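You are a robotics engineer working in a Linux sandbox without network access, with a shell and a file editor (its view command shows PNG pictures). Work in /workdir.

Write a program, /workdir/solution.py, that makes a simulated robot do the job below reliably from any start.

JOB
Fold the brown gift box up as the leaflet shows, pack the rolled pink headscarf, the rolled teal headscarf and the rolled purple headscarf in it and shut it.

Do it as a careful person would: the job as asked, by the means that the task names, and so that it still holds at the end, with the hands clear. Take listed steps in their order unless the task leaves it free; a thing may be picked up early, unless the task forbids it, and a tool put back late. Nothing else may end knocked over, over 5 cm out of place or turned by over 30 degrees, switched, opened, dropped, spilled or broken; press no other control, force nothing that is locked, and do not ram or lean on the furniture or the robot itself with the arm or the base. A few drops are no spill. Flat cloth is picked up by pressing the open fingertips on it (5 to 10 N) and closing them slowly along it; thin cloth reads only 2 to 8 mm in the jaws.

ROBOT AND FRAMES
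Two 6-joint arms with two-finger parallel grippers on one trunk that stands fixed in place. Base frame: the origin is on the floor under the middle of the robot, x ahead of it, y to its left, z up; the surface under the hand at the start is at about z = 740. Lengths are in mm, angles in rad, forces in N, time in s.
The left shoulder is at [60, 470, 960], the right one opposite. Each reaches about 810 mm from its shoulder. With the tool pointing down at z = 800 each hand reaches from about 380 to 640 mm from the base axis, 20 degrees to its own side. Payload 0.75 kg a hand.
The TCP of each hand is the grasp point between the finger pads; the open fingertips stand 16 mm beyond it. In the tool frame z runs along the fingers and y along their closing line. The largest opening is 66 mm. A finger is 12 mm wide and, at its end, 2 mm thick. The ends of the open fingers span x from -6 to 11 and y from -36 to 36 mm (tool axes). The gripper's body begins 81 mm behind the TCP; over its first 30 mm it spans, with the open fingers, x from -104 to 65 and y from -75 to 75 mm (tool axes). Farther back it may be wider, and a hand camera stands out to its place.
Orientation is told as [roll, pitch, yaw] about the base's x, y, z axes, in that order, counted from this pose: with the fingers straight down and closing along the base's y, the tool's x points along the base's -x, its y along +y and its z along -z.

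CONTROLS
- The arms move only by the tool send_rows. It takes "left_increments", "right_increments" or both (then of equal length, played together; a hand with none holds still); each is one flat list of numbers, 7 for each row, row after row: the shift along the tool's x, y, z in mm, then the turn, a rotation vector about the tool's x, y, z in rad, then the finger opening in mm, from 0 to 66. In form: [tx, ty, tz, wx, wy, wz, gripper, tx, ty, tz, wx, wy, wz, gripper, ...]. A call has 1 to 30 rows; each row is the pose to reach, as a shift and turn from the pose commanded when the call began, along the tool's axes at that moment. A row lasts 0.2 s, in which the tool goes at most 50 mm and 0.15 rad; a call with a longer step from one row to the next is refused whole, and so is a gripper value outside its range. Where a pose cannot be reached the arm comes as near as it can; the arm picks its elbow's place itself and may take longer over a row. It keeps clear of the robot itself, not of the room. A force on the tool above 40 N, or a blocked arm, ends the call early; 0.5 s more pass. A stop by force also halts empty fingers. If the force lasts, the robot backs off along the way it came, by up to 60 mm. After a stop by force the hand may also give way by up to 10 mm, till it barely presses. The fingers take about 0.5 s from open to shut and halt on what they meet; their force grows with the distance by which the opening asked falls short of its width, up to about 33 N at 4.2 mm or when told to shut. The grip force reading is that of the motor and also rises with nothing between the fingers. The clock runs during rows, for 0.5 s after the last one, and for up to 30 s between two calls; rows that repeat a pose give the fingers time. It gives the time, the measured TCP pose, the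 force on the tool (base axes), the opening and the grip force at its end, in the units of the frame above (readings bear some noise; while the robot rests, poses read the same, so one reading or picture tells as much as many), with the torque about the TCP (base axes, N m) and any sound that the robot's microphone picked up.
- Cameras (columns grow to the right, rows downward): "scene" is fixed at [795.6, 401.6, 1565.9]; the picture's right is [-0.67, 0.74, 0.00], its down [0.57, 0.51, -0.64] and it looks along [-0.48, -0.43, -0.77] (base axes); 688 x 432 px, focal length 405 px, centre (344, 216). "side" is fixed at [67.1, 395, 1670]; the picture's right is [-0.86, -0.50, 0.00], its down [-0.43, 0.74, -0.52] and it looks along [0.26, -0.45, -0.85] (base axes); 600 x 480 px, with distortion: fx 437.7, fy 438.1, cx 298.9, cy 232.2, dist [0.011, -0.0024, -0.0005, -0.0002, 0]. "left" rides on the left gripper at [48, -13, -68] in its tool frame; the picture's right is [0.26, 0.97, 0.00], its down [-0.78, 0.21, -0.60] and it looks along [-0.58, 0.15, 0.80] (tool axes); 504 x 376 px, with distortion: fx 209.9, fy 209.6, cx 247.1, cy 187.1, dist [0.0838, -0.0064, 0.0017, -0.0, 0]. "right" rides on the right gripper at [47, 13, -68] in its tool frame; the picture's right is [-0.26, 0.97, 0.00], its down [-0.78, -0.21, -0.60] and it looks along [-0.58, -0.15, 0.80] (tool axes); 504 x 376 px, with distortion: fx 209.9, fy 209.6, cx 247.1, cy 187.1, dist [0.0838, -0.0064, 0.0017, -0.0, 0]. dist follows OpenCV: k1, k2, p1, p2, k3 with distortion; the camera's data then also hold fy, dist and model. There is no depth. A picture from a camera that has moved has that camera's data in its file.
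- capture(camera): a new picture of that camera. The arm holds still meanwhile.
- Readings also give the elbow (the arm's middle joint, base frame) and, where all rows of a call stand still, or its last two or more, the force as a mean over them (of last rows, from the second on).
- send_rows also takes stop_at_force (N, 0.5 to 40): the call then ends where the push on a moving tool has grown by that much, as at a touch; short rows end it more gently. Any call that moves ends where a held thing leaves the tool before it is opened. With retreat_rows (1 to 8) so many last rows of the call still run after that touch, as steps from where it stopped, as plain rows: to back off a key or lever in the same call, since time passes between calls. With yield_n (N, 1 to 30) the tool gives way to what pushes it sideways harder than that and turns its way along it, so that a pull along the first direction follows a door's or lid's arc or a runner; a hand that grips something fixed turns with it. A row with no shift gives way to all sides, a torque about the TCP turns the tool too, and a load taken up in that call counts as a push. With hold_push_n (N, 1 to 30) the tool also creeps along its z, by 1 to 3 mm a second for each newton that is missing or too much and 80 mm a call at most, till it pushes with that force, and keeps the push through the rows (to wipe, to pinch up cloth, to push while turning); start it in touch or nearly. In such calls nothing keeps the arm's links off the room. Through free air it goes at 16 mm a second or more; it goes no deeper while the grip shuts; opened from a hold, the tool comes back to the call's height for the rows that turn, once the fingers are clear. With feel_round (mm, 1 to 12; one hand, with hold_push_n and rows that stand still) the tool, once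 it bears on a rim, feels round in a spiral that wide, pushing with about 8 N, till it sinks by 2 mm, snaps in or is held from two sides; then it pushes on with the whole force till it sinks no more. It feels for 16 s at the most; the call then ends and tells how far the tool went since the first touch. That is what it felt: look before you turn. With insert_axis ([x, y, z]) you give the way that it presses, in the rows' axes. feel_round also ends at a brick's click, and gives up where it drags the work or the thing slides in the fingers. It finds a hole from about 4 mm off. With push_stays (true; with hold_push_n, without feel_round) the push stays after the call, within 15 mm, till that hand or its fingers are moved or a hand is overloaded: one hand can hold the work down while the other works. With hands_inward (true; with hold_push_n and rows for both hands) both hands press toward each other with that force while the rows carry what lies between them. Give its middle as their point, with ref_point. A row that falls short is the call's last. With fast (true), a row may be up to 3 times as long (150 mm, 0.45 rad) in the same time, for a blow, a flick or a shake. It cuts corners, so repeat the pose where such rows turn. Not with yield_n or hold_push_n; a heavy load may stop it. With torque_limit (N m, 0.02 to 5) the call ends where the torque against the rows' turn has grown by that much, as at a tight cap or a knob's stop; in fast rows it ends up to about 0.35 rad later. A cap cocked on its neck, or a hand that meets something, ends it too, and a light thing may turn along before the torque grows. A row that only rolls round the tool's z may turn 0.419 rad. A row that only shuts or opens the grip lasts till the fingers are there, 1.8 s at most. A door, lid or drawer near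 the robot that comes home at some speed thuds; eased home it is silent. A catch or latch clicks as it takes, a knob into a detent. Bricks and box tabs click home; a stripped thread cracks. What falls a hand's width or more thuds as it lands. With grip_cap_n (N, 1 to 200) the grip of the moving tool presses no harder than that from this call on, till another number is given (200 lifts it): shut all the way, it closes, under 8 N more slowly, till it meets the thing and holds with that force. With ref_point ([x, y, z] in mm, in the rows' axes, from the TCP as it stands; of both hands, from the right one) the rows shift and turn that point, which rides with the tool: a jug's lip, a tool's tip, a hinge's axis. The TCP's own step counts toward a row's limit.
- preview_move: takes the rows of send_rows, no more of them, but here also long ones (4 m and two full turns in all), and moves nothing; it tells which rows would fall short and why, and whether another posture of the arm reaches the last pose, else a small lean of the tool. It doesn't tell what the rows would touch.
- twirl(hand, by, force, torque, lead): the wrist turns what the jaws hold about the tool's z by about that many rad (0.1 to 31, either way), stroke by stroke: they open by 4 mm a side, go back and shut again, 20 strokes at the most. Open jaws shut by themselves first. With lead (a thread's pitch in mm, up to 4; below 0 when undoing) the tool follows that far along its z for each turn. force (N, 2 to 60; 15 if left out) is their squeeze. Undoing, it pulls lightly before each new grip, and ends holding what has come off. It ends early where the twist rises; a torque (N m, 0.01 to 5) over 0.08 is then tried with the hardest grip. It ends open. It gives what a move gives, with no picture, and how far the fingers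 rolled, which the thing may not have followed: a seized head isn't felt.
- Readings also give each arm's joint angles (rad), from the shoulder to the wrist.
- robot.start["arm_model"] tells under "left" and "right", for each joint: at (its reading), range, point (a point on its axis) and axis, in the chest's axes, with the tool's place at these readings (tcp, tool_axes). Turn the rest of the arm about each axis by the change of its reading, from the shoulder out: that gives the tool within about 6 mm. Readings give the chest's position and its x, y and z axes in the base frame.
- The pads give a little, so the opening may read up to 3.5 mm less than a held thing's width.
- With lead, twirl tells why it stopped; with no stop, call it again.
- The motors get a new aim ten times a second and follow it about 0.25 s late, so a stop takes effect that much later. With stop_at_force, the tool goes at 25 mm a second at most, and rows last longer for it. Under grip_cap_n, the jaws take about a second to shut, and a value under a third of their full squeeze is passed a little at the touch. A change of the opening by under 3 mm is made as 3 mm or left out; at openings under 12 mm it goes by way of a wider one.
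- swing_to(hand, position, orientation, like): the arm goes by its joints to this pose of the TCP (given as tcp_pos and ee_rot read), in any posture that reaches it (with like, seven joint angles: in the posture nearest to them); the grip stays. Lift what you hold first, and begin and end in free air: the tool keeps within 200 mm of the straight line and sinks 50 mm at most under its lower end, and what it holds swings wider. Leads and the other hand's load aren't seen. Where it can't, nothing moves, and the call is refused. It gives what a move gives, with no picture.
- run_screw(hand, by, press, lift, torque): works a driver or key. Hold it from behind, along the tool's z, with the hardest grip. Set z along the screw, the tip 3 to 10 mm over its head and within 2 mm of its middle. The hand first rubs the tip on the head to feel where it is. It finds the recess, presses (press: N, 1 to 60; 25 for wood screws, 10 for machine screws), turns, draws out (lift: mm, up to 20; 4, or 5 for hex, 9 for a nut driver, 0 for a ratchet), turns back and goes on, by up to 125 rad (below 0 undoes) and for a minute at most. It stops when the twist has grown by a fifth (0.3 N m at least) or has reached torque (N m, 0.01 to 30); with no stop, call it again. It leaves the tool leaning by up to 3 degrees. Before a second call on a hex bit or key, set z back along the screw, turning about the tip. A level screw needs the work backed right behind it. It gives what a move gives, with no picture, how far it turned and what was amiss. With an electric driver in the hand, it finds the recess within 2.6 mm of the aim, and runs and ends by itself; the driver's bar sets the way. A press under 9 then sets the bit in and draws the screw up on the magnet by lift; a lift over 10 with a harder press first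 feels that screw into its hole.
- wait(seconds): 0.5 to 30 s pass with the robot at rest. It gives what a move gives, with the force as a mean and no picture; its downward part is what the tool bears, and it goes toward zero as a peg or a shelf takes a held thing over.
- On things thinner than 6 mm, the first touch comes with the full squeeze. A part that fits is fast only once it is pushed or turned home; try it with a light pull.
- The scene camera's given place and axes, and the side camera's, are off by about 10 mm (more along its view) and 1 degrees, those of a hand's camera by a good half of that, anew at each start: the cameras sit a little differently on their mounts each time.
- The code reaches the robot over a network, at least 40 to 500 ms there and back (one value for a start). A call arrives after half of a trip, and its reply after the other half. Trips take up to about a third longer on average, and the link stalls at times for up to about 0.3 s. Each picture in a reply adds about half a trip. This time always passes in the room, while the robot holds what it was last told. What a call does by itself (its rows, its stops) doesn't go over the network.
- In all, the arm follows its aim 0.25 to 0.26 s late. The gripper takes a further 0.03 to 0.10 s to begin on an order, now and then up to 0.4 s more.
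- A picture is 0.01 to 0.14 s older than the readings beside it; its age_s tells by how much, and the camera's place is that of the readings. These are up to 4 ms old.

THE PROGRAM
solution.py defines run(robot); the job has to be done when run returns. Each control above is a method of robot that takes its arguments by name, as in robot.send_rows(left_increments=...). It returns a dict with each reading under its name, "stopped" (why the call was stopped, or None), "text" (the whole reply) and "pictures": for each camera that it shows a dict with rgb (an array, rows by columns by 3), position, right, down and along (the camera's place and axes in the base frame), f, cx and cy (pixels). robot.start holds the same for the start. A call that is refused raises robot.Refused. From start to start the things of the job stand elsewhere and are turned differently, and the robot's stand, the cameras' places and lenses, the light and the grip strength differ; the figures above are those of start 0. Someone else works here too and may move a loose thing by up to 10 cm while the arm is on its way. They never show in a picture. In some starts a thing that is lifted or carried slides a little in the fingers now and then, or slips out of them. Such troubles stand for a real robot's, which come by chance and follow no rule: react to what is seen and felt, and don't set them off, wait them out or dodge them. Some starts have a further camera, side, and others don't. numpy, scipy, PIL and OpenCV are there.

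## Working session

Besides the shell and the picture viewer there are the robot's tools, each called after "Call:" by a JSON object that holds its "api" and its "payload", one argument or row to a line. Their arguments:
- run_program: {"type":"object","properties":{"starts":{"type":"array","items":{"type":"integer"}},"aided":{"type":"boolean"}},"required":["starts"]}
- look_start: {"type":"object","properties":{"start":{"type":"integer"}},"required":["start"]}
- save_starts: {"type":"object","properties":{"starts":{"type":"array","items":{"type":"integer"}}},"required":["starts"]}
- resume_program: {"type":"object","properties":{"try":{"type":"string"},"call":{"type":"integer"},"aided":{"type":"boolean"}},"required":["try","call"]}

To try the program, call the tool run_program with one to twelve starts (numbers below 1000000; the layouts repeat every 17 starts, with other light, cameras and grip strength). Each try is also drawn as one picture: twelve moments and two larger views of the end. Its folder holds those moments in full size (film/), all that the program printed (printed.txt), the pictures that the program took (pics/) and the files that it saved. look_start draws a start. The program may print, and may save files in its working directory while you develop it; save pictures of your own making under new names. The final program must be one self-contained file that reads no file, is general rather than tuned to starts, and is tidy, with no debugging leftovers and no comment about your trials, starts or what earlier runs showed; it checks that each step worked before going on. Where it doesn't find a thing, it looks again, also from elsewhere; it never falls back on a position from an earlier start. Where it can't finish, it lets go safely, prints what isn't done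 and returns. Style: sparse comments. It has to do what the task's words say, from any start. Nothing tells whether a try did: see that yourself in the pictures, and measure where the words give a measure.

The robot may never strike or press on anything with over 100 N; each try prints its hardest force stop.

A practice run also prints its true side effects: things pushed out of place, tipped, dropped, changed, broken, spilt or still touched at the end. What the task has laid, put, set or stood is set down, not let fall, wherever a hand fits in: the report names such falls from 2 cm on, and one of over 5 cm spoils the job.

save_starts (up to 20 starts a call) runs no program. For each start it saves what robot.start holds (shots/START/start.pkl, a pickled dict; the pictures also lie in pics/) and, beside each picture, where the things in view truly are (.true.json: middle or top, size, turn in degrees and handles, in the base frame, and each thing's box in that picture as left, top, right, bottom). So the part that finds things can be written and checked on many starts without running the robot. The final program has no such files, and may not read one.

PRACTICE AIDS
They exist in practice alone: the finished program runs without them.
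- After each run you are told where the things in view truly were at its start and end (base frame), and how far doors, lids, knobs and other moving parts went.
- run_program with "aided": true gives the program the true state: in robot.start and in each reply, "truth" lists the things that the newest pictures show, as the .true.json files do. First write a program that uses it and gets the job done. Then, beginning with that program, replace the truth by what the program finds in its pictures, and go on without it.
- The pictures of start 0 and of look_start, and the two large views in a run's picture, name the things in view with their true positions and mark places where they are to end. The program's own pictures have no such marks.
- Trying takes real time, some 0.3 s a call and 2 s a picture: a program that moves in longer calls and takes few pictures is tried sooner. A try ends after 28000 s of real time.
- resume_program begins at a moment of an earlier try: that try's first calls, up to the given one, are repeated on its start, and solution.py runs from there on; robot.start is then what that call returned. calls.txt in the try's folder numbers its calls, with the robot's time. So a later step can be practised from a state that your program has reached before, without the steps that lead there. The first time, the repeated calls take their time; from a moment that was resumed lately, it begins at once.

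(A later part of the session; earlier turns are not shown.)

```bash
cd /workdir; cat src/60_fold.py
```

```text
# ---------------------------------------------------------------- folding

SHOVE = 13.0


class Crease:
    """A crease whose inner panel lies on the table, seen in section: u outward from it, z up from the table."""

    def __init__(self, box, name):
        _, point, out, outline = PANELS[name]
        outline = PANELS[{"top": "inner", "back": "lid"}.get(name, name)][3]
        self.out, self.along = box.way(*out, 0), box.way(out[1], -out[0], 0)
        reach = (np.array(outline) - point) @ out
        self.width = reach.max()
        rim = np.array(outline)[reach > self.width - 0.1] @ (out[1], -out[0])
        self.middle = box.at(*point, 0) + self.along * (rim.max() + rim.min()) / 2
        self.half = (rim.max() - rim.min()) / 2

    def at(self, u, z, spot):
        return self.middle + self.out * u + UP * z + self.along * spot

    def on_panel(self, angle, r, off=0.0):
        """A point r from the crease and off behind the panel's outer face."""
        c, s = np.cos(rad(angle)), np.sin(rad(angle))
        return r * c + (CARD / 2 + off) * s, CARD / 2 + r * s - (CARD / 2 + off) * c

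    def axes(self, roll, lean, flip):
        """Jaws across the crease; the wrist lies outward by roll and along the crease by lean."""
        back = np.cos(rad(lean)) * (np.cos(rad(roll)) * UP + np.sin(rad(roll)) * self.out) + np.sin(rad(lean)) * self.along
        across = np.cos(rad(roll)) * self.out - np.sin(rad(roll)) * UP
        return aim(-back, cross(across * flip, -back))


def sprung(angle):
    """Where a crease comes to rest after it was bent so far."""
    return 0.56 * angle - 2


class Folder(Looker):
    def expect(self, holder, **angles):
        shift, holder.anchor = holder.drift(), holder.tip()
        self.box = Box(self.box.x + shift[0], self.box.y + shift[1], self.box.yaw, self.box.angles | angles)

    def standing(self, but=(), box=None):
        """Points on the scarves and on the card that is off the table."""
        points = (box or self.box).points([n for n in PANELS if n not in but])
        return np.vstack([points[points[:, 2] > TABLE + 9]] + [s.points() for s in self.scarves.values() if s])

    def poke(self, hand, name, top, spot, lean, flip, width):
        """The outer finger's pad slides along the table into a flat panel's edge and takes it up by friction."""
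        crease = Crease(self.box, name)
        R = crease.axes(np.degrees(4.5 / width), lean, flip)
        pose = lambda u, z: touch_pose(crease.at(u, z, spot), R, flip, width)
        force = lambda u, z: crease.out * u + UP * z
        rim, angles = crease.width, np.linspace(0, top, 9)
        self.go(hand, pose(rim + 7, 25), width)
        self.slide(hand, pose(rim + 6, 4), step=8)
        self.settle(hand, within=1.5)
        self.follow(hand, [pose(rim + u, 0.3) for u in (6, 6, 6, 3, 0, 0, 0, 0)],
                    push=[force(u, z) for u, z in ((0, -2), (0, -4), (0, -4), (-2, -4), (-4, -4), (-7, -4), (1 - SHOVE, -3), (-SHOVE, -3))])
        self.follow(hand, [pose(*crease.on_panel(a, rim, -0.5)) for a in angles],
                    push=[force(*rot_z(rad(a))[:2, :2] @ (-SHOVE, 1 + min(a, 15) * 16 / rim)) for a in angles])
        self.debug("poked", hand, crease)
        self.unload(hand)
        u, z = crease.on_panel(top, rim)
        self.follow(hand, [pose(u + 6, z + 8)] * 2 + [pose(rim + 10, z + 8)], push=np.zeros(3))

    @staticmethod
    def sweep_poses(crease, spot, lean, flip, width, roll, end, rest, top, count):
        """The outer finger comes down beside the raised edge, takes it up and goes on round the crease."""
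        edge = lambda angle: vec(*crease.on_panel(angle, crease.width))
        under = np.clip(edge(rest)[1] - 4.5, 2, 10)
        face = under * vec(np.tan(rad(roll + 5)), 1)
        tips = [(edge(rest) - face + (11, 30), 0), (edge(rest) - face + (9, 0), 0)]
        for angle in np.linspace(rest, top, count):
            t = np.clip((angle - 40) / 45, 0, 1)
            tip = (1 - t) * (edge(angle) - face - (4, 0)) + t * vec(*crease.on_panel(angle, crease.width - 10))
            tips.append((tip, np.clip((angle - 50) / 70, 0, 1)))
        widths = [width + t * (28 - width) for _, t in tips]
        return [touch_pose(crease.at(*tip, spot), crease.axes(roll + t * (end - roll), lean, flip), flip, w)
                for (tip, t), w in zip(tips, widths)], widths

    def rest(self, name):
        return self.box.angles[name] + self.box.angles.get({"top": "inner", "back": "lid"}.get(name), 0)

    def plan_sweep(self, name, top):
        crease, options = Crease(self.box, name), []
        for hand, flip, lean, spot, (width, roll), end in product(
                self.hands, (1, -1), (0, 15, -15, 28, -28, 38, -38), (0, 0.6, -0.6), ((40, 20), (66, 20), (66, 12), (66, 6)), (12, 40)):
            how = spot * min(crease.half, 50), lean, flip, width, roll, end
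            poses, widths = self.sweep_poses(crease, *how, self.rest(name), top, 4)
            poses = [touch_pose(crease.at(crease.width, 0, how[0]), crease.axes(5, lean, flip), flip, width)] + poses
            options.append(Move(hand, poses, [width] + widths, abs(lean) / 6 + 2 * abs(spot) - roll / 6, how))
        works = self.rate(options, self.standing(family(name)))
        swept = np.vstack([self.standing(box=self.box.copy(**{name: a})) for a in (90, min(top, 160))])
        if name == "top":
            spots = [(abs(x) / 15 + (y + 102) / 4, (x, y)) for x in (-20, -10, 0, 10, 20) for y in (-95, -102)]
        elif PANELS[name][0] == "base":
            spots = [(abs(y) / 25, (x, y)) for x in (-25, 25) for y in (-45, -20, 20, 45)]
        else:
            spots = [((200 - y) / 25 if name == "flap" else abs(y - 190) / 25, (x, y)) for x in (-45, 0, 45) for y in (150, 180, 220)]
        holds = self.holds(spots, swept, width=14 if name == "top" else 36)
        shove = -SHOVE * crease.out
        return self.pair([m.lean_on(shove, 0) for m in works], [m.lean_on(-shove * BRACE - 24 * UP, -1) for m in holds])

    def sweep(self, name, top):
        score, work, hold = self.plan_sweep(name, top)
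        hand = work.hand
        self.hold(hold, 24)
        self.debug(f"sweep {name} {hand.name} {np.round(work.how)} {score:.0f}", hold.hand)
        if self.rest(name) < 8.5:
            self.poke(hand, name, 40, *work.how[:4])
            self.expect(hold.hand, **{name: 18})
            self.locate(name)
            if self.rest(name) < 8.5:
                raise Failed(f"the {name} stayed flat")
        crease = Crease(self.box, name)
        poses, widths = self.sweep_poses(crease, *work.how, self.rest(name), top, int(top / 9))
        self.go(hand, poses[0], widths[0])
        self.slide(hand, poses[1], step=8)
        self.settle(hand, within=1.5)
        self.follow(hand, between(poses[1], poses[2], 5))
        self.drive(hand, poses[3:], widths[3:], chunk=3, limit=26)
        self.debug("top", hand, crease)
        self.unload(hand)
        back = poses[:1:-1]
        self.follow(hand, back[:len(back) * 2 // 3])
        self.expect(hold.hand, **{name: sprung(top)})
        self.lift(hand, 45)
        self.lift(hold.hand, 25)

    def forks(self, name, spots, avoid):
        """Holds with the jaws astride a wall and the inner tip on the base: leaning out, then leaning in."""
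        crease, options = Crease(self.box, name), []
        top = crease.on_panel(self.box.angles[name], crease.width)[0] - CARD / 2
        for hand, flip, lean, (cost, spot) in product(self.hands, (1, -1), (12, -12, 22, -22, 32, -32, 42, -42), spots):
            poses = [touch_pose(crease.at(u, z, spot - np.tan(rad(lean)) * (CARD - z) * 0.5), crease.axes(roll, lean, flip))
                     for u, z, roll in ((top, 80, 3), (top, 38, 3), (0, CARD, -4), (0, CARD, 3))]
            options.append(Move(hand, poses, [44, 44, 5, 5], cost + abs(lean) / 12))
        return self.rate(options, avoid)

    def fork(self, move, name):
        hand, crease = move.hand, Crease(self.box, name)
        self.make_room(move)
        self.go(hand, move.poses[0], 44)
        self.confirm(hand)
        down = between(*move.poses[:2], 12) + between(move.poses[1], raised(move.poses[3], 6), 6)
        self.follow(hand, down, np.interp(np.arange(len(down)), [0, len(down) - 5, len(down) - 1], [44, 44, 16]))
        self.follow(hand, [raised(move.poses[3], 5)] * 3 + [raised(move.poses[3], 1)], 5)
        hand.holding = self.press(hand, -UP * 20)
        hand.anchor = hand.tip() - crease.out * ((hand.tip() - crease.middle) @ crease.out)
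        self.expect(hand)

    def unfork(self, move):
        hand = move.hand
        self.unload(hand)
        self.follow(hand, [hand.pose(), raised(hand.pose(), 6)], push=np.zeros(3))
        self.follow(hand, [raised(hand.pose(), 2)] * 2 + between(hand.pose(), move.poses[1], 8)[1:] + move.poses[:1], 44)

    def ear_poses(self, name, R, angles):
        side, (_, y), (_, out), outline = PANELS[name]
        touches = []
        for angle in angles:
            box = self.box.copy(**{name: angle, side: 87})
            F, t = box.frames()[name]
            touches.append(backed(touch_pose(F @ vec(np.sign(outline[0][0]) * 126, y + out * 34, 0) + t, R), box, name))
        return zip(*touches)

    def plan_ear(self, name, top):
        options, side, first = [], PANELS[name][0], self.box.angles[name] - 22
        for hand, lean, way, yaw in product(self.hands, (0, 15, 28, 42), (-45, -20, 0, 20, 45), range(0, 360, 90)):
            if lean or not way:
                back = rot_z(hand.side * rad(90 - way))[:, 0]
                R = aim(-UP * np.cos(rad(lean)) - back * np.sin(rad(lean)), rot_z(rad(yaw) + self.box.yaw)[:, 0])
                poses, depths = self.ear_poses(name, R, np.linspace(first, top, 4))
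                options.append(Move(hand, [raised(poses[0], 30), *poses], 0, max(depths) / 4 + lean / 20, R))
        avoid = self.standing([side, name])
        works = self.rate(options, avoid)
        away = np.sign(Crease(self.box, side).along @ self.box.way(0, -PANELS[name][1][1], 0))
        return self.pair(works, self.forks(side, [(0, 5 * away), (2, 20 * away), (2, -10 * away)], avoid))

    def ear(self, name, top):
        score, work, hold = self.plan_ear(name, top)
        self.fork(hold, PANELS[name][0])
        hand, (poses, _) = work.hand, self.ear_poses(name, work.how, np.linspace(self.box.angles[name] - 22, top, 17))
        self.debug(f"ear {name} {hand.name} {score:.0f}", hold.hand)
        self.go(hand, raised(poses[0], 30), 0)
        self.slide(hand, poses[0], step=10)
        self.settle(hand, within=2)
        self.follow(hand, poses[:4])
        if self.drive(hand, poses[4:10], chunk=3, limit=14):
            hold.hand.goal = hold.hand.solve(*hold.poses[2], 10)
            self.drive(hand, poses[10:], chunk=3, limit=14)
        self.debug(f"top {work.how[:, 2]} {work.cost:.1f}", hand)
        reached = np.argmin([np.linalg.norm(p - hand.pose()[0]) for p, _ in poses])
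        self.unload(hand)
        self.follow(hand, poses[reached::-1][:10])
        self.expect(hold.hand, **{name: sprung(top * (reached - 2) / 14) - 4})
        self.lift(hand, 40)
        self.unfork(hold)

    def raise_poses(self, spot, lean, flip, count):
        """The outer finger slides in under the front wall and stands it up."""
        crease, rest = Crease(self.box, "front"), self.box.angles["front"]
        start = vec(*crease.on_panel(rest, 38, 4))
        start[1] = max(start[1], 4)
        tips = [start + (50, 42), start + (12, 0), start] + [crease.on_panel(a, 37) for a in np.linspace(rest + 5, 89, count)]
        rolls = [48] * 3 + list(np.linspace(48, 60, count))
        return [touch_pose(crease.at(*tip, spot), crease.axes(roll, lean, flip), flip, 66) for tip, roll in zip(tips, rolls)]

    def roll_poses(self, spot, lean, flip, angles):
        """With the outer finger on the front wall, the inner one takes the inner wall over and down."""
        crease, poses, widths = Crease(self.box, "front"), [], []
        for rolled in angles:
            F, t = self.box.copy(front=89, top=min(rolled, 90), inner=max(rolled - 90, 0)).frames()["inner"]
            point = F @ vec(0, -126.3 - 33, 0) + t - crease.middle
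            tip = vec(point @ crease.out, point[2])
            u, z = crease.on_panel(89, 36) - tip
            roll = np.clip(np.degrees(np.arctan2(-z, u)), -8, 60)
            widths.append(u / np.cos(rad(roll)) + 0.06 * (roll < -7) * (50 - tip[1]))
            poses.append(touch_pose(crease.at(*tip, spot), crease.axes(roll, lean, flip), -flip, widths[-1]))
        return poses, widths

    def pry(self, hand, spot, lean, flip):
        """The outer fingertip wedges the front wall up at the creased wall top."""
        crease = Crease(self.box, "front")
        pose = lambda u, z: touch_pose(crease.at(u, z, spot), crease.axes(45, lean, flip), flip, 66)
        force = lambda u, z: crease.out * u + UP * z
        self.go(hand, pose(98, 46), 66)
        self.slide(hand, pose(56, 5), step=10)
        self.settle(hand, within=1.5)
        self.follow(hand, [pose(u, 1.5) for u in (56, 56, 53, 50, 50, 50)], push=[force(u, -2) for u in (0, 0, -2, -5, -9, -10)])
        angles = np.linspace(0, 45, 9)
        arc = [pose(*crease.on_panel(a, 50, -1.5)) for a in angles]
        self.follow(hand, arc, push=[force(*rot_z(rad(a))[:2, :2] @ (-10, min(7, a / 2))) for a in angles])
        self.debug("pried", hand, crease)
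        self.unload(hand)
        self.follow(hand, [arc[5], pose(52, 20), pose(60, 20)], push=np.zeros(3))

    def plan_roll(self):
        options = []
        for flip, lean, spot in product((1, -1), (0, 12, -12), (0, 20, -20)):
            poses, widths = self.roll_poses(spot, lean, flip, (42, 60, 100, 140, 180))
            poses = self.raise_poses(spot, lean, flip, 2) + poses + [self.lock_pose(spot, lean, flip, -26, 5, -14, 35)]
            options.append(Move(self.right, poses, [66] * 5 + widths + [35], abs(lean) / 6 + abs(spot) / 10, (spot, lean, flip)))
        standing = self.standing(family("front"))
        holds = self.holds([((45 - y) / 15, (0, y)) for y in (25, 45)], standing, [self.left])
        return self.pair(self.rate(options, standing), holds)

    def roll(self):
        """Stands the front wall up, and rolls the inner wall over the ears until its tabs click."""
        score, work, hold = self.plan_roll()
        hand = work.hand
        self.hold(hold, 24)
        if self.box.angles["front"] < 78:
            self.clicks = 0
        if self.box.angles["front"] < 15:
            self.pry(hand, *work.how)
            self.expect(hold.hand, front=27)
            self.locate("front")
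            if self.box.angles["front"] < 15:
                raise Failed("the front wall stayed flat")
        poses = self.raise_poses(*work.how, 9)
        self.go(hand, poses[0], 66)
        self.slide(hand, poses[1], step=8)
        self.settle(hand, within=1.5)
        self.slide(hand, poses[2], step=5)
        self.debug(f"roll {np.round(work.how)} {score:.0f}", hand)
        self.drive(hand, poses[3:])
        if not self.drive(hand, *self.roll_poses(*work.how, range(42, 79, 6)), limit=18):
            raise Failed("the fingers caught on the inner wall's edge")
        self.drive(hand, *self.roll_poses(*work.how, (84, 90)), limit=22)
        # Easing off lets the ears spring out from under the inner wall.
        angles = 80, 70, 60, 70, 78, 86, 92, 98, 105, 112, 120, 128, 136, 143, 150
        for _ in range(3):
            if self.drive(hand, *self.roll_poses(*work.how, angles), limit=27):
                break
            hand.load = np.zeros(6)
            self.debug("jam", hand)
        else:
            raise Failed("the inner wall jammed")
        self.debug("rolled", hand, Crease(self.box, "front"))
        self.lock(hand, *work.how)
        self.expect(hold.hand, **LOCKED)
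        self.lift(hand, 70)
        self.lift(hold.hand, 25)

    def lock_pose(self, spot, lean, flip, u, z, roll, width):
        crease = Crease(self.box, "front")
        return touch_pose(crease.at(u, z, spot), crease.axes(roll, lean, flip), -flip, width)

    def lock(self, hand, spot, lean, flip):
        """Squeezes the inner wall against the front wall and presses its tabs into the slots."""
        crease, drift = Crease(self.box, "front"), self.other(hand).drift()
        pose = lambda *how: self.lock_pose(spot, lean, flip, *how)
        moved = lambda *how: [(p + drift, R) for p, R in [pose(*how)] * 4]
        for u, z, roll, width, grip in ((-23, 17, -10, 28, 27), (-25, 11, -12, 32, 30), (-26, 5, -14, 35, 32)):
            self.drive(hand, [pose(u, z, roll, width)] * 2, grip)
        hand.load = np.zeros(6)
        self.follow(hand, moved(-22, 5, -14, 31), 0, push=np.zeros(3), slack=30)
        self.debug("squeezed", hand, crease)
        for roll, down in ((-8, 0), (-8, 12), (-14, 18), (-14, 22), (-10, 0), (-17, 22)):
            if self.clicks < 2:
                self.follow(hand, moved(-8, 5, roll, 10), push=-UP * down, slack=30)
                self.debug(f"down {down} {self.clicks}", hand, crease)
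        self.unload(hand)
        self.follow(hand, [hand.pose()] * 3, 40, push=np.zeros(3), slack=60)
```

```bash
cd /workdir; cat src/70_lid.py src/80_pack.py
```

```text
# ---------------------------------------------------------------- the lid

POISED = 154


def on_card(box, name, x, y, R, finger=0, width=0.0):
    """The pose in which a fingertip touches a panel's outer face."""
    F, t = box.frames()[name]
    return backed(touch_pose(F @ vec(x, y, 0) + t, R, finger, width), box, name, width)[0]


class Closer(Folder):
    def swung(self, angle):
        """The box with its lid turned by so much from flat: the back wall goes first."""
        back = min(max(0.6 * angle, angle - 9), 90)
        return self.box.copy(back=back, lid=angle - back)

    def lid_poses(self, lean, flip, angles):
        """One finger pushes the lid over; at the last the other one backs the back wall."""
        crease, poses = Crease(self.box, "back"), []
        widths = np.interp(angles, (100, 120, 147, POISED, 168, 183), (6, 66, 66, 52.5, 58.5, 64))
        for angle, width in zip(angles, widths):
            R = crease.axes(np.interp(angle, (30, 100, 140, POISED), (55, 48, 35, 33)), lean, flip)
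            reach = np.interp(angle, (50, 95, 125, 140), (124, 110, 62, 48))
            poses.append(on_card(self.swung(angle), "lid", 0, 119.5 + reach, R, -flip, width))
        return poses, widths

    def lid_moves(self, angles):
        return [Move(self.left, *self.lid_poses(*how, angles), abs(how[0]) / 4, how) for how in product((0, 10, -10, -20), (1, -1))]

    def wing_poses(self, R, angles):
        poses = []
        for angle in angles:
            F, t = self.swung(angle).frames()["wing-"]
            turned = turn(self.box.way(rad(angle) * 0.45, 0, 0)) @ R
            poses.append((F @ vec(-92 - 25, 210, CARD) + t - turned @ vec(TIP_X, 0, TIP_Z), turned))
        return poses

    def hoist(self, R):
        """Takes the lid up by its near wing, so far that fingers fit under it afterwards."""
        hand, poses = self.left, self.wing_poses(R, np.arange(0, 65, 4))
        self.go(hand, raised(poses[0], 40), 30)
        self.slide(hand, poses[0], step=8)
        self.settle(hand, within=1.5)
        self.follow(hand, poses[:1] * 4, 1)
        self.debug("gripped", hand)
        self.drive(hand, poses, chunk=5, limit=14)
        self.debug("hoisted", hand, None, ("scene",))
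        self.unload(hand)
        self.follow(hand, poses[:6:-1])
        self.follow(hand, poses[7:8] * 3, 30)
        self.lift(hand, 50)

    def push_lid(self, how, top):
        hand, rest = self.left, self.rest("back")
        poses, widths = self.lid_poses(*how, np.linspace(rest - 3, top, int((top - rest) / 5) + 2))
        start = poses[0][0] + self.box.way(0, 46, 0), poses[0][1]
        self.go(hand, start, widths[0])
        self.slide(hand, poses[0], step=8)
        self.drive(hand, poses, widths, chunk=4, limit=18)
        return poses

    def plan_back(self):
        swept = np.vstack([self.standing(box=self.swung(a)) for a in (0, 50, 80, 100)])
        holds = self.holds([((30 - y) / 15, (x, y)) for x in (0, 30) for y in (-10, 10, 30)], swept, [self.right])
        grips = []
        for lean, flip in product((10, 20, 28), (1, -1)):
            R = self.box.R @ aim((0, -np.sin(rad(lean)), -np.cos(rad(lean))), (0, flip, 0))
            grips.append(Move(self.left, self.wing_poses(R, (0, 30, 64)), 30, abs(lean - 20) / 5, R))
        score, grip, hold = self.pair(self.rate(grips, self.standing(family("back"))), holds)
        other, work, _ = self.pair(self.rate(self.lid_moves((20, 50, 100)), self.standing(family("back"))), [hold])
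        return min(score, other), grip, work, hold

    def raise_back(self):
        score, grip, work, hold = self.plan_back()
        self.hold(hold, 16)
        self.debug(f"back {score:.0f} {grip.how[:, 2]} {work.how} {hold.how[0]} {hold.how[1][:, 2]}", hold.hand)
        if self.rest("back") < 12:
            self.hoist(grip.how)
            self.expect(hold.hand, back=21, lid=3)
            self.locate("lid")
            if self.rest("back") < 12:
                raise Failed("the lid stayed flat")
        poses = self.push_lid(work.how, 101)
        self.debug("up", self.left, None, ("scene",))
        self.unload(self.left)
        self.follow(self.left, [pose for pose, a in zip(poses[::-1], range(12))])
        self.slide(self.left, (self.left.pose()[0] + self.box.way(0, 35, 0), self.left.pose()[1]), step=10)
        self.expect(hold.hand, back=36, lid=2)
        self.lift(hold.hand, 25)

    def backing_poses(self, lean, flip):
        """For a lid that is bent already: one finger stands the back wall up, and the other takes the lid along."""
        crease = Crease(self.box, "back")
        ways = [(u, 55, 66) for u in np.linspace(110, 2, 14)] + list(np.linspace((2, 55, 66), (2, 33, 52.5), 7)[1:])
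        return [touch_pose(crease.at(u, 43, 0), crease.axes(roll, lean, flip), flip, w) for u, roll, w in ways], [w for *_, w in ways]

    def tuck_poses(self, box, lean, flip):
        """The shut fingers' back meets the flap's edge and goes with it to just behind the wall top."""
        R, tips = Crease(box, "front").axes(22, lean, flip), []
        for angle in range(min(int(box.angles["flap"]), 60), 120, 7):
            F, t = box.copy(flap=angle).frames()["flap"]
            _, y, z = (F @ vec(0, 292.5, 0) + t - box.at(0, 0, 0)) @ box.R
            tips.append((0, y + 3, max(z - 17, 57)))
        tips = [tips[0] + vec(0, -22, 3)] + [tip for tip in tips if tip[1] < -58] + [(0, -56, 57)]
        return [touch_pose(box.at(*tip), R, -flip, 4.2) for tip in tips]

    def plan_close(self):
        swept = np.vstack([self.standing(family("front"), self.swung(a)) for a in (100, 125, 140)])
        around = self.standing(family("back") + family("front"))
        works = self.rate(self.lid_moves((45, 90, 130, 180, POISED)), around)
        holds = self.holds([(0, (0, -68.5))], swept, [self.right], width=0, height=52, leans=(48,))
        score, work, hold = self.pair(works, holds)
        tucks = [Move(self.right, self.tuck_poses(self.swung(POISED), *how), 0, abs(how[0]) / 4, how)
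                 for how in product((0, 10, -10), (1, -1))]
        other, _, tuck = self.pair([work], self.rate(tucks, around))
        return min(score, other), work, hold, tuck

    def nudge(self, hand, way, step=8):
        p, R = hand.pose()
        self.slide(hand, (p + self.box.way(*way), R), step=step)

    def bring_over(self, how):
        """Takes the lid over until its wings are in the box and hook the back wall up."""
        if self.box.angles["lid"] < 25:
            self.push_lid(how, 100)
            poses, widths = self.lid_poses(*how, [*range(105, 145, 5), 144, 148, 151, POISED])
        else:
            poses, widths = self.backing_poses(*how)
            self.go(self.left, poses[0], widths[0])
        if not self.drive(self.left, poses, widths, chunk=4, limit=14):
            raise Failed("the lid doesn't come over")

    def bear_down(self, poses, widths):
        """The left hand adds force only downward, so as not to shove the box along."""
        hand, push = self.left, 0.0
        for i in range(len(poses) + 5):
            i = min(i, len(poses) - 1)
            self.follow(hand, [poses[i]] * 2, widths[i], push=-UP * push)
            lag = hand.pose()[0][2] - poses[i][0][2]
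            if i == len(poses) - 1 and (lag < 1 or hand.force[2] > 22):
                break
            push = np.clip(push + 0.5 * lag, 0, 26)

    def tuck(self, how, lowering):
        """The right hand bends the flap in, and the left one bears the lid down until the flap is behind the wall."""
        left, right = self.hands
        left.holding, left.anchor = np.zeros(3), left.tip()
        self.locate("lid")
        if not 144 < self.rest("back") < 161:
            raise Failed("the lid isn't where it should be")
        poses = self.tuck_poses(self.box, *how)
        self.go(right, poses[0], 0)
        self.settle(right, within=2)
        if not self.drive(right, poses[1:], chunk=3, limit=14):
            raise Failed("the flap doesn't bend")
        self.debug("bent", right)
        self.expect(left)
        self.bear_down(*lowering)
        self.debug(f"lowered L{left.force} m{self.miss(left):.1f}", right)
        self.unload(right)
        self.nudge(right, (0, -10, 1), 2)
        self.play({left: [(left.goal, left.grip)]}, {left: -UP * 3})
        self.nudge(right, (0, -50, 30), 10)
        self.box = self.swung(168).copy(flap=92)
        self.locate("lid")
        if self.box.angles["flap"] < 74 or self.rest("back") < 160:
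            raise Failed("the flap stayed outside")

    def close(self):
        left, right = self.hands
        score, work, hold, tuck = self.plan_close()
        self.hold(hold, 20)
        self.debug(f"close {score:.0f} {work.how} {hold.how[1][:, 0]} {tuck.how}", right)
        self.bring_over(work.how)
        self.debug("over", left)
        self.expect(right)
        lowering, pressing = (self.lid_poses(*work.how, angles) for angles in ((157, 161, 165, 168), (172, 176, 180)))
        self.box = self.swung(POISED)
        self.lift(right, 4)
        self.nudge(right, (0, -50, 10), 10)
        self.tuck(tuck.how, lowering)
        self.bear_down(*pressing)
        self.debug(f"pressed m{self.miss(left):.1f}", left, None, ("scene", "right"))
        self.lift(left, 30)
        self.nudge(left, (0, 60, 30))
        # Until the lid is seen to stay shut, the hands keep clear of where it would spring to.
        self.seen, self.box = self.box.copy(back=89, lid=91, flap=88).angles, self.box.copy(back=50, lid=52, flap=50)


# ---------------------------------------------------------------- the scarves

SLOTS = -51.0, 51.0, 0.0


def grasp_pose(scarf, lean, roll, flip, floor=0.0):
    """Jaws across a roll; the wrist lies along it by lean and across it by roll."""
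    across, along, _ = rot_z(scarf.yaw).T
    lean, roll = rad(lean), rad(roll)
    back = np.cos(lean) * (np.cos(roll) * UP + np.sin(roll) * across) + np.sin(lean) * along
    R = aim(-back, cross((np.cos(roll) * across - np.sin(roll) * UP) * flip, -back))
    tips = 3.5 + 5 * abs(np.sin(lean)) + 31 * abs(np.sin(roll))
    return scarf.middle + UP * floor + R @ (-TIP_X, 0, (Scarf.HEIGHT / 2 - tips) / back[2] - TIP_Z), R


def hover(pose):
    """Over a grasp, where the hand camera has the whole roll in view."""
    return pose[0] + 105 * UP + 20 * pose[1][:, 0] - 35 * pose[1][:, 2] * (1, 1, 0), pose[1]


class Packer(Closer):
    def in_box(self, scarf):
        """A roll's points in the box's own frame."""
        return (scarf.points() - self.box.at(0, 0, 0)) @ self.box.R

    def floor(self, scarf):
        return CARD * (np.linalg.norm(self.box.points() - scarf.middle, axis=1).min() < 16)

    def packed(self, name):
        if not self.scarves.get(name):
            return False
        x, y, _ = self.in_box(self.scarves[name]).T
        return np.abs(x).max() < 85 and -56 < y.min() and y.max() < 70

    def seek(self, name):
        """Looks for a roll: over the box and both halves of the table, then with the fixed cameras."""
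        self.scarves[name] = None
        for _ in range(2):
            for views in (lambda: self.overview(self.right), lambda: self.overview(self.left), self.top_views, self.fixed_views):
                if scarf := find_scarf(views(), name):
                    self.scarves[name] = scarf
                    return
        raise Failed(f"the {name} headscarf is not in sight")

    def top_views(self):
        point = self.box.at(0, 5, 15)
        for hand in (self.right, self.left):
            way = self.box.yaw - hand.side * np.pi / 2
            choices = [look_pose(hand, point, slanted(way, rad(tilt)), -rot_z(way)[:, 0], distance)
                       for tilt in (8, 16, 26) for distance in (260, 300)]
            if view := self.look(hand, choices):
                return [view]
        return []

    def plan_carry(self, name, targets):
        """The best grasp that takes a roll to one of the targets (cost, roll as it is to lie)."""
        scarf, options = self.scarves[name], []
        others = [s.points() for n, s in self.scarves.items() if s and n != name]
        avoid = np.vstack([p[p[:, 2] > TABLE + 9] for p in [self.box.points()] + others])
        floor = self.floor(scarf)
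        for hand, *how in product(self.hands, (0, 12, -12, 24, -24, 36, -36), (0, 7, -7, 14, -14), (1, -1)):
            take = grasp_pose(scarf, *how, floor)
            options.append(Move(hand, [hover(take), take], 56, abs(how[0]) / 8 + abs(how[1]) / 2.5, how))
        best = -99, None, None
        for take in self.rate(options, avoid)[:40]:
            if worth(take.room) - take.cost < best[0]:
                break
            puts = []
            for (cost, target), half in product(targets, (0, np.pi)):
                put = grasp_pose(Scarf(target.x, target.y, target.yaw + half), *take.how, self.floor(target) + 1)
                puts.append(Move(take.hand, [raised(put, 80), put], 44, cost, target))
            for put in self.rate(puts, avoid, card=lambda gap: 12 + gap)[:1]:
                if (score := worth(min(take.room, put.room)) - take.cost - put.cost) > best[0]:
                    best = score, take, put
        if not best[1]:
            raise Failed(f"no grasp for the {name} headscarf")
        return best

    def carry(self, name, targets):
        for _ in range(5):
            if not self.scarves.get(name):
                self.seek(name)
            known, (_, take, put) = self.scarves[name], self.plan_carry(name, targets)
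            hand = take.hand
            self.make_room(take)
            self.go(hand, take.poses[0], 66)
            self.play({hand: [(hand.goal, 66)] * 2})
            seen = self.scarves[name] = find_scarf([self.picture(hand)], name)
            if seen and np.linalg.norm(seen.middle - known.middle) < 12 and abs(wrap(seen.yaw - known.yaw, np.pi)) < 0.2:
                break
        else:
            raise Failed(f"the {name} headscarf keeps moving")
        seen.yaw = known.yaw + wrap(seen.yaw - known.yaw, np.pi)
        pose = grasp_pose(seen, *take.how, self.floor(seen))
        self.slide(hand, raised(pose, 32), 58 if self.floor(seen) else 64, step=15)
        self.settle(hand, within=2)
        self.still_there(hand, name)
        self.slide(hand, pose, step=6)
        self.follow(hand, [pose] * 6, 0, grip_cap_n=14)
        self.debug(f"grasp {name} {hand.name} {take.how}", hand)
        self.scarves[name], hand.laden = None, True
        self.slide(hand, raised(pose, 8), step=4)
        self.still_held(hand)
        self.slide(hand, raised(pose, 40), step=10)
        self.still_held(hand)
        self.make_room(put)
        self.go(hand, put.poses[0])
        self.settle(hand, within=2)
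        self.still_held(hand)
        self.debug("carried", hand)
        self.slide(hand, raised(put.poses[1], 30), step=12)
        self.settle(hand, within=2)
        self.slide(hand, put.poses[1], step=5)
        self.debug("put", hand)
        self.follow(hand, put.poses[1:] * 3, 46.5, grip_cap_n=200)
        self.scarves[name], hand.laden = put.how, False
        self.slide(hand, put.poses[0], step=10)
        self.scarves[name] = find_scarf([v for v in [self.look(hand, [hover(put.poses[1])], 8)] if v], name)

    def still_there(self, hand, name):
        view, points = self.picture(hand), self.scarves[name].at(Scarf.SKIN[np.abs(Scarf.SKIN[:, 1]) > 20] * (0.6, 0.8, 0) + 20 * UP)
        points = points[view.clear(view.project(points))]
        if len(points) > 5 and view.seen(view.colour(HUES[name]), points).mean() < 0.15:
            self.scarves[name] = None
            raise Failed(f"the {name} headscarf has moved")
        self.debug(f"there {len(points)} {view.seen(view.colour(HUES[name]), points).mean():.2f}")

    def still_held(self, hand):
        if hand.width < 18:
            self.play({hand: [(hand.goal, 66)] * 2}, grip_cap_n=200)
            hand.laden = False
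            raise Failed("the headscarf is not in the fingers")

    def set_aside(self, name, taken):
        """Lays a roll on the nearest bare piece of table that is well clear of the given points."""
        scarf, spots = self.scarves[name], []
        taken = np.vstack([taken, self.box.points()] + [s.points() for n, s in self.scarves.items() if s and n != name])
        near = cKDTree(taken[:, :2])
        for x, y, yaw in product(range(300, 541, 30), range(-520, 521, 20), (0, np.pi / 2)):
            spot = Scarf(x, y, yaw)
            points = spot.points()
            if (near.query(points[:, :2])[0].min() > 45 and self.leaflet_gap(points) > 70
                    and self.on_table(spot.at(Scarf.SKIN * (2, 1.4, 0)))):
                spots.append((np.linalg.norm(spot.middle - scarf.middle) / 40 + abs(x - 390) / 60, spot))
        self.carry(name, sorted(spots, key=lambda s: s[0])[:12])

    def pack(self, name):
        others = [self.in_box(s)[:, 0].mean() for n, s in self.scarves.items() if n != name and self.packed(n)]
        free = [x for x in SLOTS if all(abs(x - other) > 27 for other in others)] or [0.0]
        targets = [(6 * (x == 0), Scarf(*self.box.at(x, 4, 0)[:2], self.box.yaw)) for x in free]
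        if not self.scarves.get(name):
            self.seek(name)
        try:
            self.plan_carry(name, targets)
        except Failed:
            self.set_aside(name, self.scarves[name].points())
        self.carry(name, targets)
        self.look_inside()

    def look_inside(self):
        views = self.top_views()
        for name, known in self.scarves.items():
            seen = find_scarf(views, name)
            if seen or known and np.linalg.norm(self.in_box(known).mean(0)) < 90:
                self.scarves[name] = seen
```

```bash
cd /workdir; cat src/90_job.py dev/dbg.py dev/exp.py dev/sub.py dev/rep.py
```

```text
# ---------------------------------------------------------------- the job

@dataclass
class Step:
    title: str
    panel: str
    plan: Callable
    act: Callable
    done: Callable
    zone: tuple
    enough: float
    wish: tuple = (396, -25)

    def area(self, box):
        """Points on the piece of table that the hands work over."""
        x0, x1, y0, y1 = self.zone
        return box.at(np.array(list(product(np.linspace(x0, x1, 9), np.linspace(y0, y1, 9), (0,)))))


class Job(Packer):
    def steps(self):
        def crease(title, name, top, least, *where, plan=self.plan_sweep, act=self.sweep):
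            return Step(title, name, lambda: plan(name, top), lambda: act(name, top), lambda: self.rest(name) > least, *where)

        def ear(title, name, zone):
            return crease(title, name, 158, 68, zone, 3, plan=self.plan_ear, act=self.ear)

        def scarf(name):
            return Step(f"packing the {name} headscarf", "base", None, lambda: self.pack(name), lambda: self.packed(name), None, 0)

        angle = lambda name: self.box.angles[name]
        return [
            crease("raising the far side", "side+", 151, 76, (-40, 185, -70, 70), 6, (370, -25)),
            crease("raising the near side", "side-", 151, 76, (-185, 40, -70, 70), 6),
            ear("folding in the far front ear", "front ear+", (-40, 125, -150, 20)),
            ear("folding in the far back ear", "back ear+", (-40, 125, -20, 150)),
            ear("folding in the near front ear", "front ear-", (-165, 40, -150, 20)),
            ear("folding in the near back ear", "back ear-", (-165, 40, -20, 150)),
            crease("creasing the wall top", "top", 108, 45, (-70, 70, -240, 0), -4),
            Step("rolling the front wall in", "front", self.plan_roll, self.roll,
                 lambda: self.locked, (-70, 70, -290, 50), 2),
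            crease("folding in the far wing", "wing+", 176, 80, (-40, 172, 160, 240), 6, (385, -60)),
            crease("folding in the near wing", "wing-", 176, 80, (-175, 40, 160, 240), 6, (396, -60)),
            crease("creasing the flap", "flap", 98, 36, (-70, 70, 150, 350), 6, (390, -60)),
            Step("raising the back wall", "lid", self.plan_back, self.raise_back, lambda: self.rest("back") > 28,
                 (-150, 130, -180, 310), 7, (380, -60)),
            *map(scarf, HUES),
            Step("shutting the lid", "lid", None, self.close, lambda: angle("back") > 80 and self.rest("back") > 174, None, 0),
        ]

    def borne(self, step, box):
        """Whether the table lies under the base, and under the fingers that are to take a panel up."""
        points = box.points(["base", step.panel])
        return self.on_table(points[points[:, 2] < TABLE + 9] - (10, 0, 0))

    def rim_free(self, name, box):
        if "side" not in name and "wing" not in name:
            return True
        crease = Crease(box, name)
        rim = np.array([crease.at(crease.width, 0, 0.6 * side * min(crease.half, 50)) for side in (-1, 1)])
        return any(p[0] > 234 and self.leaflet_gap(p[None] + 30 * crease.out) > 0 for p in rim)

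    def merit(self, step, box):
        """How well a step can be done with the box in some place, if the scarves are out of the way."""
        known, self.box, self.scarves = (self.box, self.scarves), box, {}
        try:
            return step.plan()[0] - 10 * (not self.borne(step, box))
        except Failed:
            return -20
        finally:
            self.box, self.scarves = known

    def best_place(self, step):
        places = []
        for x, y, yaw in product(range(272, 441, 6), range(-145, 176, 20), range(-24, 25, 4)):
            cost = np.linalg.norm((x - step.wish[0], 0.35 * (y - step.wish[1]), 2.5 * yaw))
            places.append((cost + 0.1 * np.hypot(x - self.box.x, y - self.box.y), x, y, rad(yaw)))
        tried = []
        for cost, *place in sorted(places):
            box = Box(*place, self.box.angles)
            if (self.rim_free(step.panel, box) and self.leaflet_gap(box.points()) > 6 and self.borne(step, box)
                    and all(np.linalg.norm((place - vec(b.x, b.y, b.yaw)) * (1, 0.35, 140)) > 7 + len(tried) / 2 for _, b in tried)):
                tried.append((self.merit(step, box) - cost / 60, box))
                if tried[-1][0] > step.enough + 1 or len(tried) > 24:
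                    break
        return max(tried, key=lambda t: t[0], default=(-20, None))

    def clear(self, points):
        """Moves the scarves that lie near the points out of all the steps' way."""
        near = cKDTree(points[:, :2])
        for name, scarf in self.scarves.items():
            if scarf and near.query(scarf.points()[:, :2])[0].min() < 22:
                later = [s.area(Box(*s.wish, 0)) for s in self.steps() if s.zone and not s.done()]
                self.set_aside(name, np.vstack([points] + later))

    def place(self, step):
        """Drags the box to where both hands have room for a step."""
        for attempt in range(3):
            merit = self.merit(step, self.box)
            if merit >= step.enough - attempt:
                break
            better, target = self.best_place(step)
            if better < merit + 0.5 + attempt:
                break
            track = self.track(target)
            self.clear(np.vstack([b.points() for b in track[::3] + track[-1:]]))
            self.drag(track, self.standing())
            self.locate("base")
        self.clear(step.area(self.box))

    def attempt(self, title, act):
        try:
            act()
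            return True
        except (Failed, self.robot.Refused) as trouble:
            print(f"{title}: {trouble}")
            self.withdraw()
            return False

    def insist(self, title, act):
        if not any(self.attempt(title, act) for _ in range(3)):
            raise Failed(f"{title} failed")

    def work(self, step):
        for self.setbacks in range(8):
            self.attempt(step.title, lambda: (step.plan and self.place(step), step.act()))
            self.insist("looking at the box", lambda: self.locate(step.panel))
            if step.done():
                return
        raise Failed(f"{step.title} failed")


def run(robot):
    job = Job(robot)
    steps = job.steps()
    try:
        job.insist("looking at the table", job.survey)
        while steps:
            job.work(steps[0])
            del steps[0]
        print("The box is folded, packed and shut.")
    except Failed as trouble:
        print(f"Stopped, as {trouble}. Not done: {', '.join(step.title for step in steps)}.")
    job.withdraw()
    for hand in job.hands:
        job.attempt("taking the hands away", lambda: job.park(hand))


import pickle
np.set_printoptions(precision=1, suppress=True, linewidth=170)
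NAMES = {'left side': 'side-', 'right side': 'side+', 'left front ear': 'front ear-', 'right front ear': 'front ear+', 'left back ear': 'back ear-',
         'right back ear': 'back ear+', 'front wall': 'front', 'wall top': 'top', 'inner wall': 'inner', 'back wall': 'back', 'lid': 'lid', 'lid flap': 'flap',
         'left lid wing': 'wing-', 'right lid wing': 'wing+', '': 'base'}
def true_things(r):
    return {NAMES.get(t['name'].replace('brown gift box', '').strip(), t['name']): t for t in r.get('truth', [])}
def truth(rig, cams=('scene',), tag='', only=None):
    T = {}
    for c in cams:
        T |= true_things(rig.robot.capture(camera=c))
    b = T.get('base', {})
    print('  T', tag, b.get('centre'), b.get('yaw'), b.get('tilt'), {k: t['now'] for k, t in T.items() if abs(t.get('now', 0)) > .4 and (not only or k in only)})
    return T
def _trouble(self, reply):
    print('  TROUBLE', self.robot.n, [l[:150] for l in reply['text'].split('\n') if not l.startswith(('left_', 'right_', 'time', 'chest', 'truth')) and 'joints allow' not in l])
Rig.trouble = _trouble
def jmove(rig, h, q, g=None, **kw):
    n = int(np.ceil(max(abs(q - h.goal).max() / .1, 2)))
    return rig.play({h: [(h.goal + (q - h.goal) * (k + 1) / n, h.grip if g is None else g) for k in range(n)]}, **kw)
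def lpath(h, p, R, g=None, v=30):
    p0, R0 = h.pose(h.goal); r = turn_of(R0.T @ R)
    n = int(np.ceil(max(np.linalg.norm(p - p0) / v, np.linalg.norm(r) / (v / 300), 1)))
    P = [(h.solve(p0 + (p - p0) * (k + 1) / n, R0 @ turn(r * (k + 1) / n)), h.grip if g is None else g) for k in range(n)]
    assert all(q is not None for q, _ in P), 'unreachable'
    return P
def truth_box(job, T):
    ang = job.box.angles | getattr(job, 'true', {}) | {k: t['now'] for k, t in T.items() if 'now' in t}
    def err(x):
        b = Box(*x, ang); e = []
        if 'base' in T: e += [b.x - T['base']['centre'][0], b.y - T['base']['centre'][1], np.degrees(b.yaw) - T['base']['yaw']]
        for k in T:
            if k in ('side+', 'side-', 'front', 'back'): e += list(b.at(*PANELS[k][1], 0)[:2] - T[k]['pivot'][:2])
        return e + [(x[0] - job.box.x) * 1e-3, (x[1] - job.box.y) * 1e-3, x[2] - job.box.yaw]
    return Box(*(least_squares(err, [job.box.x, job.box.y, job.box.yaw]).x + job.gauge), ang)
def dev_located(job, name, views, got, share):
    n = job.robot.n; prior = job.box; s = ''
    if job.T:
        box = truth_box(job, job.T); job.true = box.angles
        s = f' err {vec(got.x - box.x, got.y - box.y, 57.3 * (got.yaw - box.yaw))} ' + str({k: (round(got.angles[k]), round(a)) for k, a in box.angles.items() if abs(a - got.angles[k]) > 5} or '')
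        job.__dict__.setdefault('last', {}).update(box.angles)
    else: box = got
    pickle.dump((name, dump_views(views), vars(prior), vars(box), job.T, {k: s and vars(s) for k, s in job.scarves.items()}), open(f'loc{n:04}.pkl', 'wb'))
    off = {k: round(a) for k, a in got.angles.items() if abs(a - job.seen.get(k, 0)) > 4 or k == name != 'base' or name == 'lid' and k in ('back', 'flap')}
    print(f' L{n} {name} {len(views)}v {share:.2f}', vec(got.x - prior.x, got.y - prior.y, 57.3 * (got.yaw - prior.yaw)), off, s)
def dev_confirmed(job, view, box, gain):
    if gain > .02: print(f'  confirm {job.robot.n} {gain:.2f}', vec(box.x - job.box.x, box.y - job.box.y, 57.3 * (box.yaw - job.box.yaw)))
    pickle.dump((dump_views([view]), vars(job.box)), open(f'con{job.robot.n:04}.pkl', 'wb'))
_box_views = Looker.box_views
def _fresh_views(job, name): job.T = {}; return _box_views(job, name)
Looker.box_views, Looker.located, Looker.confirmed = _fresh_views, dev_located, dev_confirmed
_picture = Looker.picture
def _truth_picture(job, camera):
    hand = camera if isinstance(camera, Hand) else None
    name = hand.name if hand else camera
    r = job.robot.capture(camera=name); job.__dict__.setdefault('T', {}).update(true_things(r))
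    view = View(r["pictures"][name], hand, job.greys.get(name)); view.p, view.R = job.stands.get(name, (view.p, view.R))
    return view
Looker.picture = _truth_picture
def _debug(job, tag, hand=None, crease=None, cams=None):
    s = tag
    if hand:
        p, R = hand.pose()
        if crease:
            tips = [touch_pose(p * 0, R, f, hand.width)[0] for f in (1, -1)]
            s += ' tips ' + str(np.array(sorted([((p - t - crease.middle) @ crease.out, (p - t)[2] - TABLE) for t in tips])).ravel())
        s += f' w{hand.width:.1f}/{hand.grip:.0f} g{hand.squeeze:.0f} F{hand.force}'
        o = job.other(hand)
        if o.holding is not None: s += f' d{o.drift()[:2]} H{o.force}'
    T = {}
    for c in cams or ((hand.name,) if hand else ('scene',)): T |= true_things(job.robot.capture(camera=c))
    b = T.get('base', {}); last = job.__dict__.setdefault('last', {})
    now = {k: t['now'] for k, t in T.items() if 'now' in t and abs(t['now'] - last.get(k, 0)) > .9}; last.update(now)
    print(f'  {job.robot.n}', s, b.get('centre', [''])[:2], b.get('yaw'), b.get('tilt') or '', now)
Mover.debug = _debug
_rate = Mover.rate


class Counted:
    def __init__(s, robot, n): s.__dict__.update(r=robot, n=n, start=robot.start, Refused=robot.Refused)
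    def __getattr__(s, name):
        def call(**k): s.n += 1; return getattr(s.r, name)(**k)
        return call
def _pack(o):
    if isinstance(o, dict): return {k: _pack(v) for k, v in o.items()}
    if isinstance(o, (list, tuple)): return type(o)(_pack(v) for v in o)
    if type(o).__name__ in globals() and hasattr(o, '__dict__'): return {'__class__': type(o).__name__, 'd': _pack(o.__dict__)}
    return o
def _unpack(o):
    if isinstance(o, dict) and '__class__' in o:
        x = object.__new__(globals()[o['__class__']]); x.__dict__.update(_unpack(o['d'])); return x
    if isinstance(o, dict): return {k: _unpack(v) for k, v in o.items()}
    if isinstance(o, (list, tuple)): return type(o)(_unpack(v) for v in o)
    return o
def mark(job, name):
    job.robot.wait(seconds=.5)
    d = {k: v for k, v in job.__dict__.items() if k not in ('robot', 'left', 'right', 'views', 'T')}
    if not DRY: pickle.dump((job.robot.n, _pack(d)), open(name + '.pkl', 'wb'))
    print('MARK', name, job.robot.n)
DRY = False
def begin(robot, name=None, cls=None):
    job = (cls or Folder)(Counted(robot, 0))
    if name:
        job.robot.n, d = pickle.load(open('/workdir/runs/' + name, 'rb')); job.__dict__.update(_unpack(d)); job.left, job.right = job.hands; [h.read(robot.start) for h in job.hands if not DRY]; [setattr(h, 'squeeze', 0) for h in job.hands]
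    return job

_note = Rig.note
def _lognote(self, reply):
    _note(self, reply)
    if not DRY:
        with open('log.txt', 'a') as f:
            f.write(f"{getattr(self.robot, 'n', 0)} t{reply['time']:.0f} " + ' | '.join(f"{h.name[0]} tip{h.tip()} m{self.miss(h):.1f} o{np.linalg.norm(h.nominal(h.aimed)[0] - h.nominal(h.q)[0]):.0f} F{h.force} w{h.width:.1f} g{h.squeeze:.0f} q5={h.q[4]:.2f}" for h in self.hands) + f" {reply['stopped'] or ''}\n")
    return reply
Rig.note = _lognote

def dump_views(views): return [dict(rgb=v.rgb, focal=v.focal, centre=v.centre, dist=v.dist, p=v.p, R=v.R, grey=v.grey, hidden=np.packbits(v.hidden), hand=v.hand and v.hand.name, q=getattr(v, 'q', None), width=getattr(v, 'width', None)) for v in views]
def dev_survey(job):
    job.insist('survey', job.survey); T = true_things(job.robot.start); b = T['base']
    job.gauge = vec(job.box.x - b['centre'][0], job.box.y - b['centre'][1], job.box.yaw - rad(b['yaw']))
    o = f'gauge {job.gauge * (1, 1, 57.3)}'
    for n, c in job.scarves.items():
        t = T.get(f'rolled {n} headscarf')
        o += f' {n[:2]} ' + (str(np.r_[c.middle[:2] - job.gauge[:2] - t['centre'][:2], wrap(np.degrees(c.yaw) - t['yaw'], 180)]) if c and t else str(c))
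    l = job.leaflet
    print(o, l and f'leaf {l.foot[:2]} {np.degrees(np.arctan2(l.R[1, 0], l.R[0, 0])):.0f}')
    pickle.dump((dump_views(job.views), T, vars(job.box)), open('survey.pkl', 'wb'))
RESUME, STOP = None, 99
import builtins
def print(*a, **k):
    with open('dbg.txt', 'a') as f: builtins.print(*a, **k, file=f)
def run(robot):
    job = begin(robot, RESUME, Job)
    if not RESUME: dev_survey(job); job.next = 0; mark(job, 's0')
    for i, step in enumerate(job.steps()):
        if job.next <= i < STOP:
            try: job.work(step)
            except Failed as e: print('GIVE UP', step.title, e); builtins.print('GIVE UP', step.title, e); return
            job.next = i + 1; mark(job, f's{i + 1}')
    job.park(*job.hands)
def sub(f,a,b,n=1):
    f='/workdir/'+f; s=open(f).read(); assert s.count(a)>=1,(f,a); open(f,'w').write(s.replace(a,b) if n==0 else s.replace(a,b,n))
def cut(f,a,b,new):
    f='/workdir/'+f; s=open(f).read(); i=s.index(a); j=s.index(b,i) if b else len(s); open(f,'w').write(s[:i]+new+s[j:])
import sys,re,glob
# compact report: rep.py RUNGLOB
for d in sorted(glob.glob(f'/workdir/runs/{sys.argv[1]}')):
    print('==',d.split('/')[-1]); line=''
    for l in open(d+'/dbg.txt'):
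        l=l.rstrip()
        m=re.match(r' L(\d+) (.+?) (\d)v ([\d.]+) \[(.*?)\] (\{.*?\}) *(?:err \[(.*?)\] *(.*))?',l)
        if m:
            n,name,_,sh,mv,ang,err,bad=m.groups(); mv=[float(x) for x in mv.split()]; err=[float(x) for x in (err or '0').split()]
            a=eval(ang); s=f' {n}:'+(name if name in('base','peek') else '')+','.join(f'{k.replace("front ear","fe").replace("back ear","be")}{v}' if k[-1] not in '+-' else f'{k.replace("front ear","fe").replace("back ear","be")}={v}' for k,v in a.items() if name=='peek' and k in ('back','lid','flap') or k==name or name=='lid' and k=='back')
            if max(abs(mv[0]),abs(mv[1]),2*abs(mv[2]))>6: s+=f'(mv {mv[0]:.0f},{mv[1]:.0f},{mv[2]:.0f})'
            if float(sh)<.55: s+=f'(sh {sh})'
            if max(map(abs,err))>3: s+=f'(ERR {err})'
            if bad: s+=bad.replace("'",'').replace(' ','')
            line+=s
        elif l.startswith('MARK'): line+=' |'+l.split()[1]
        elif l.startswith('  TROUBLE'):
            if 'left the tool' in l: line+=' ~'+l.split()[1]
            else: line+='\n  '+re.sub(r"'stops so far: \d+', |; the commanded.*",'',l)[2:150]+'\n'
        elif l.startswith('  confirm'): line+=' '+l.strip()
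        elif re.match(r'  \d+ (jam|dragged)',l): line+=' '+('jam' if 'jam' in l else '>')
        elif not l.startswith('  '): line+='\n  '+l[:140]+'\n'
    print(re.sub(r'\n+','\n',line).strip())
```

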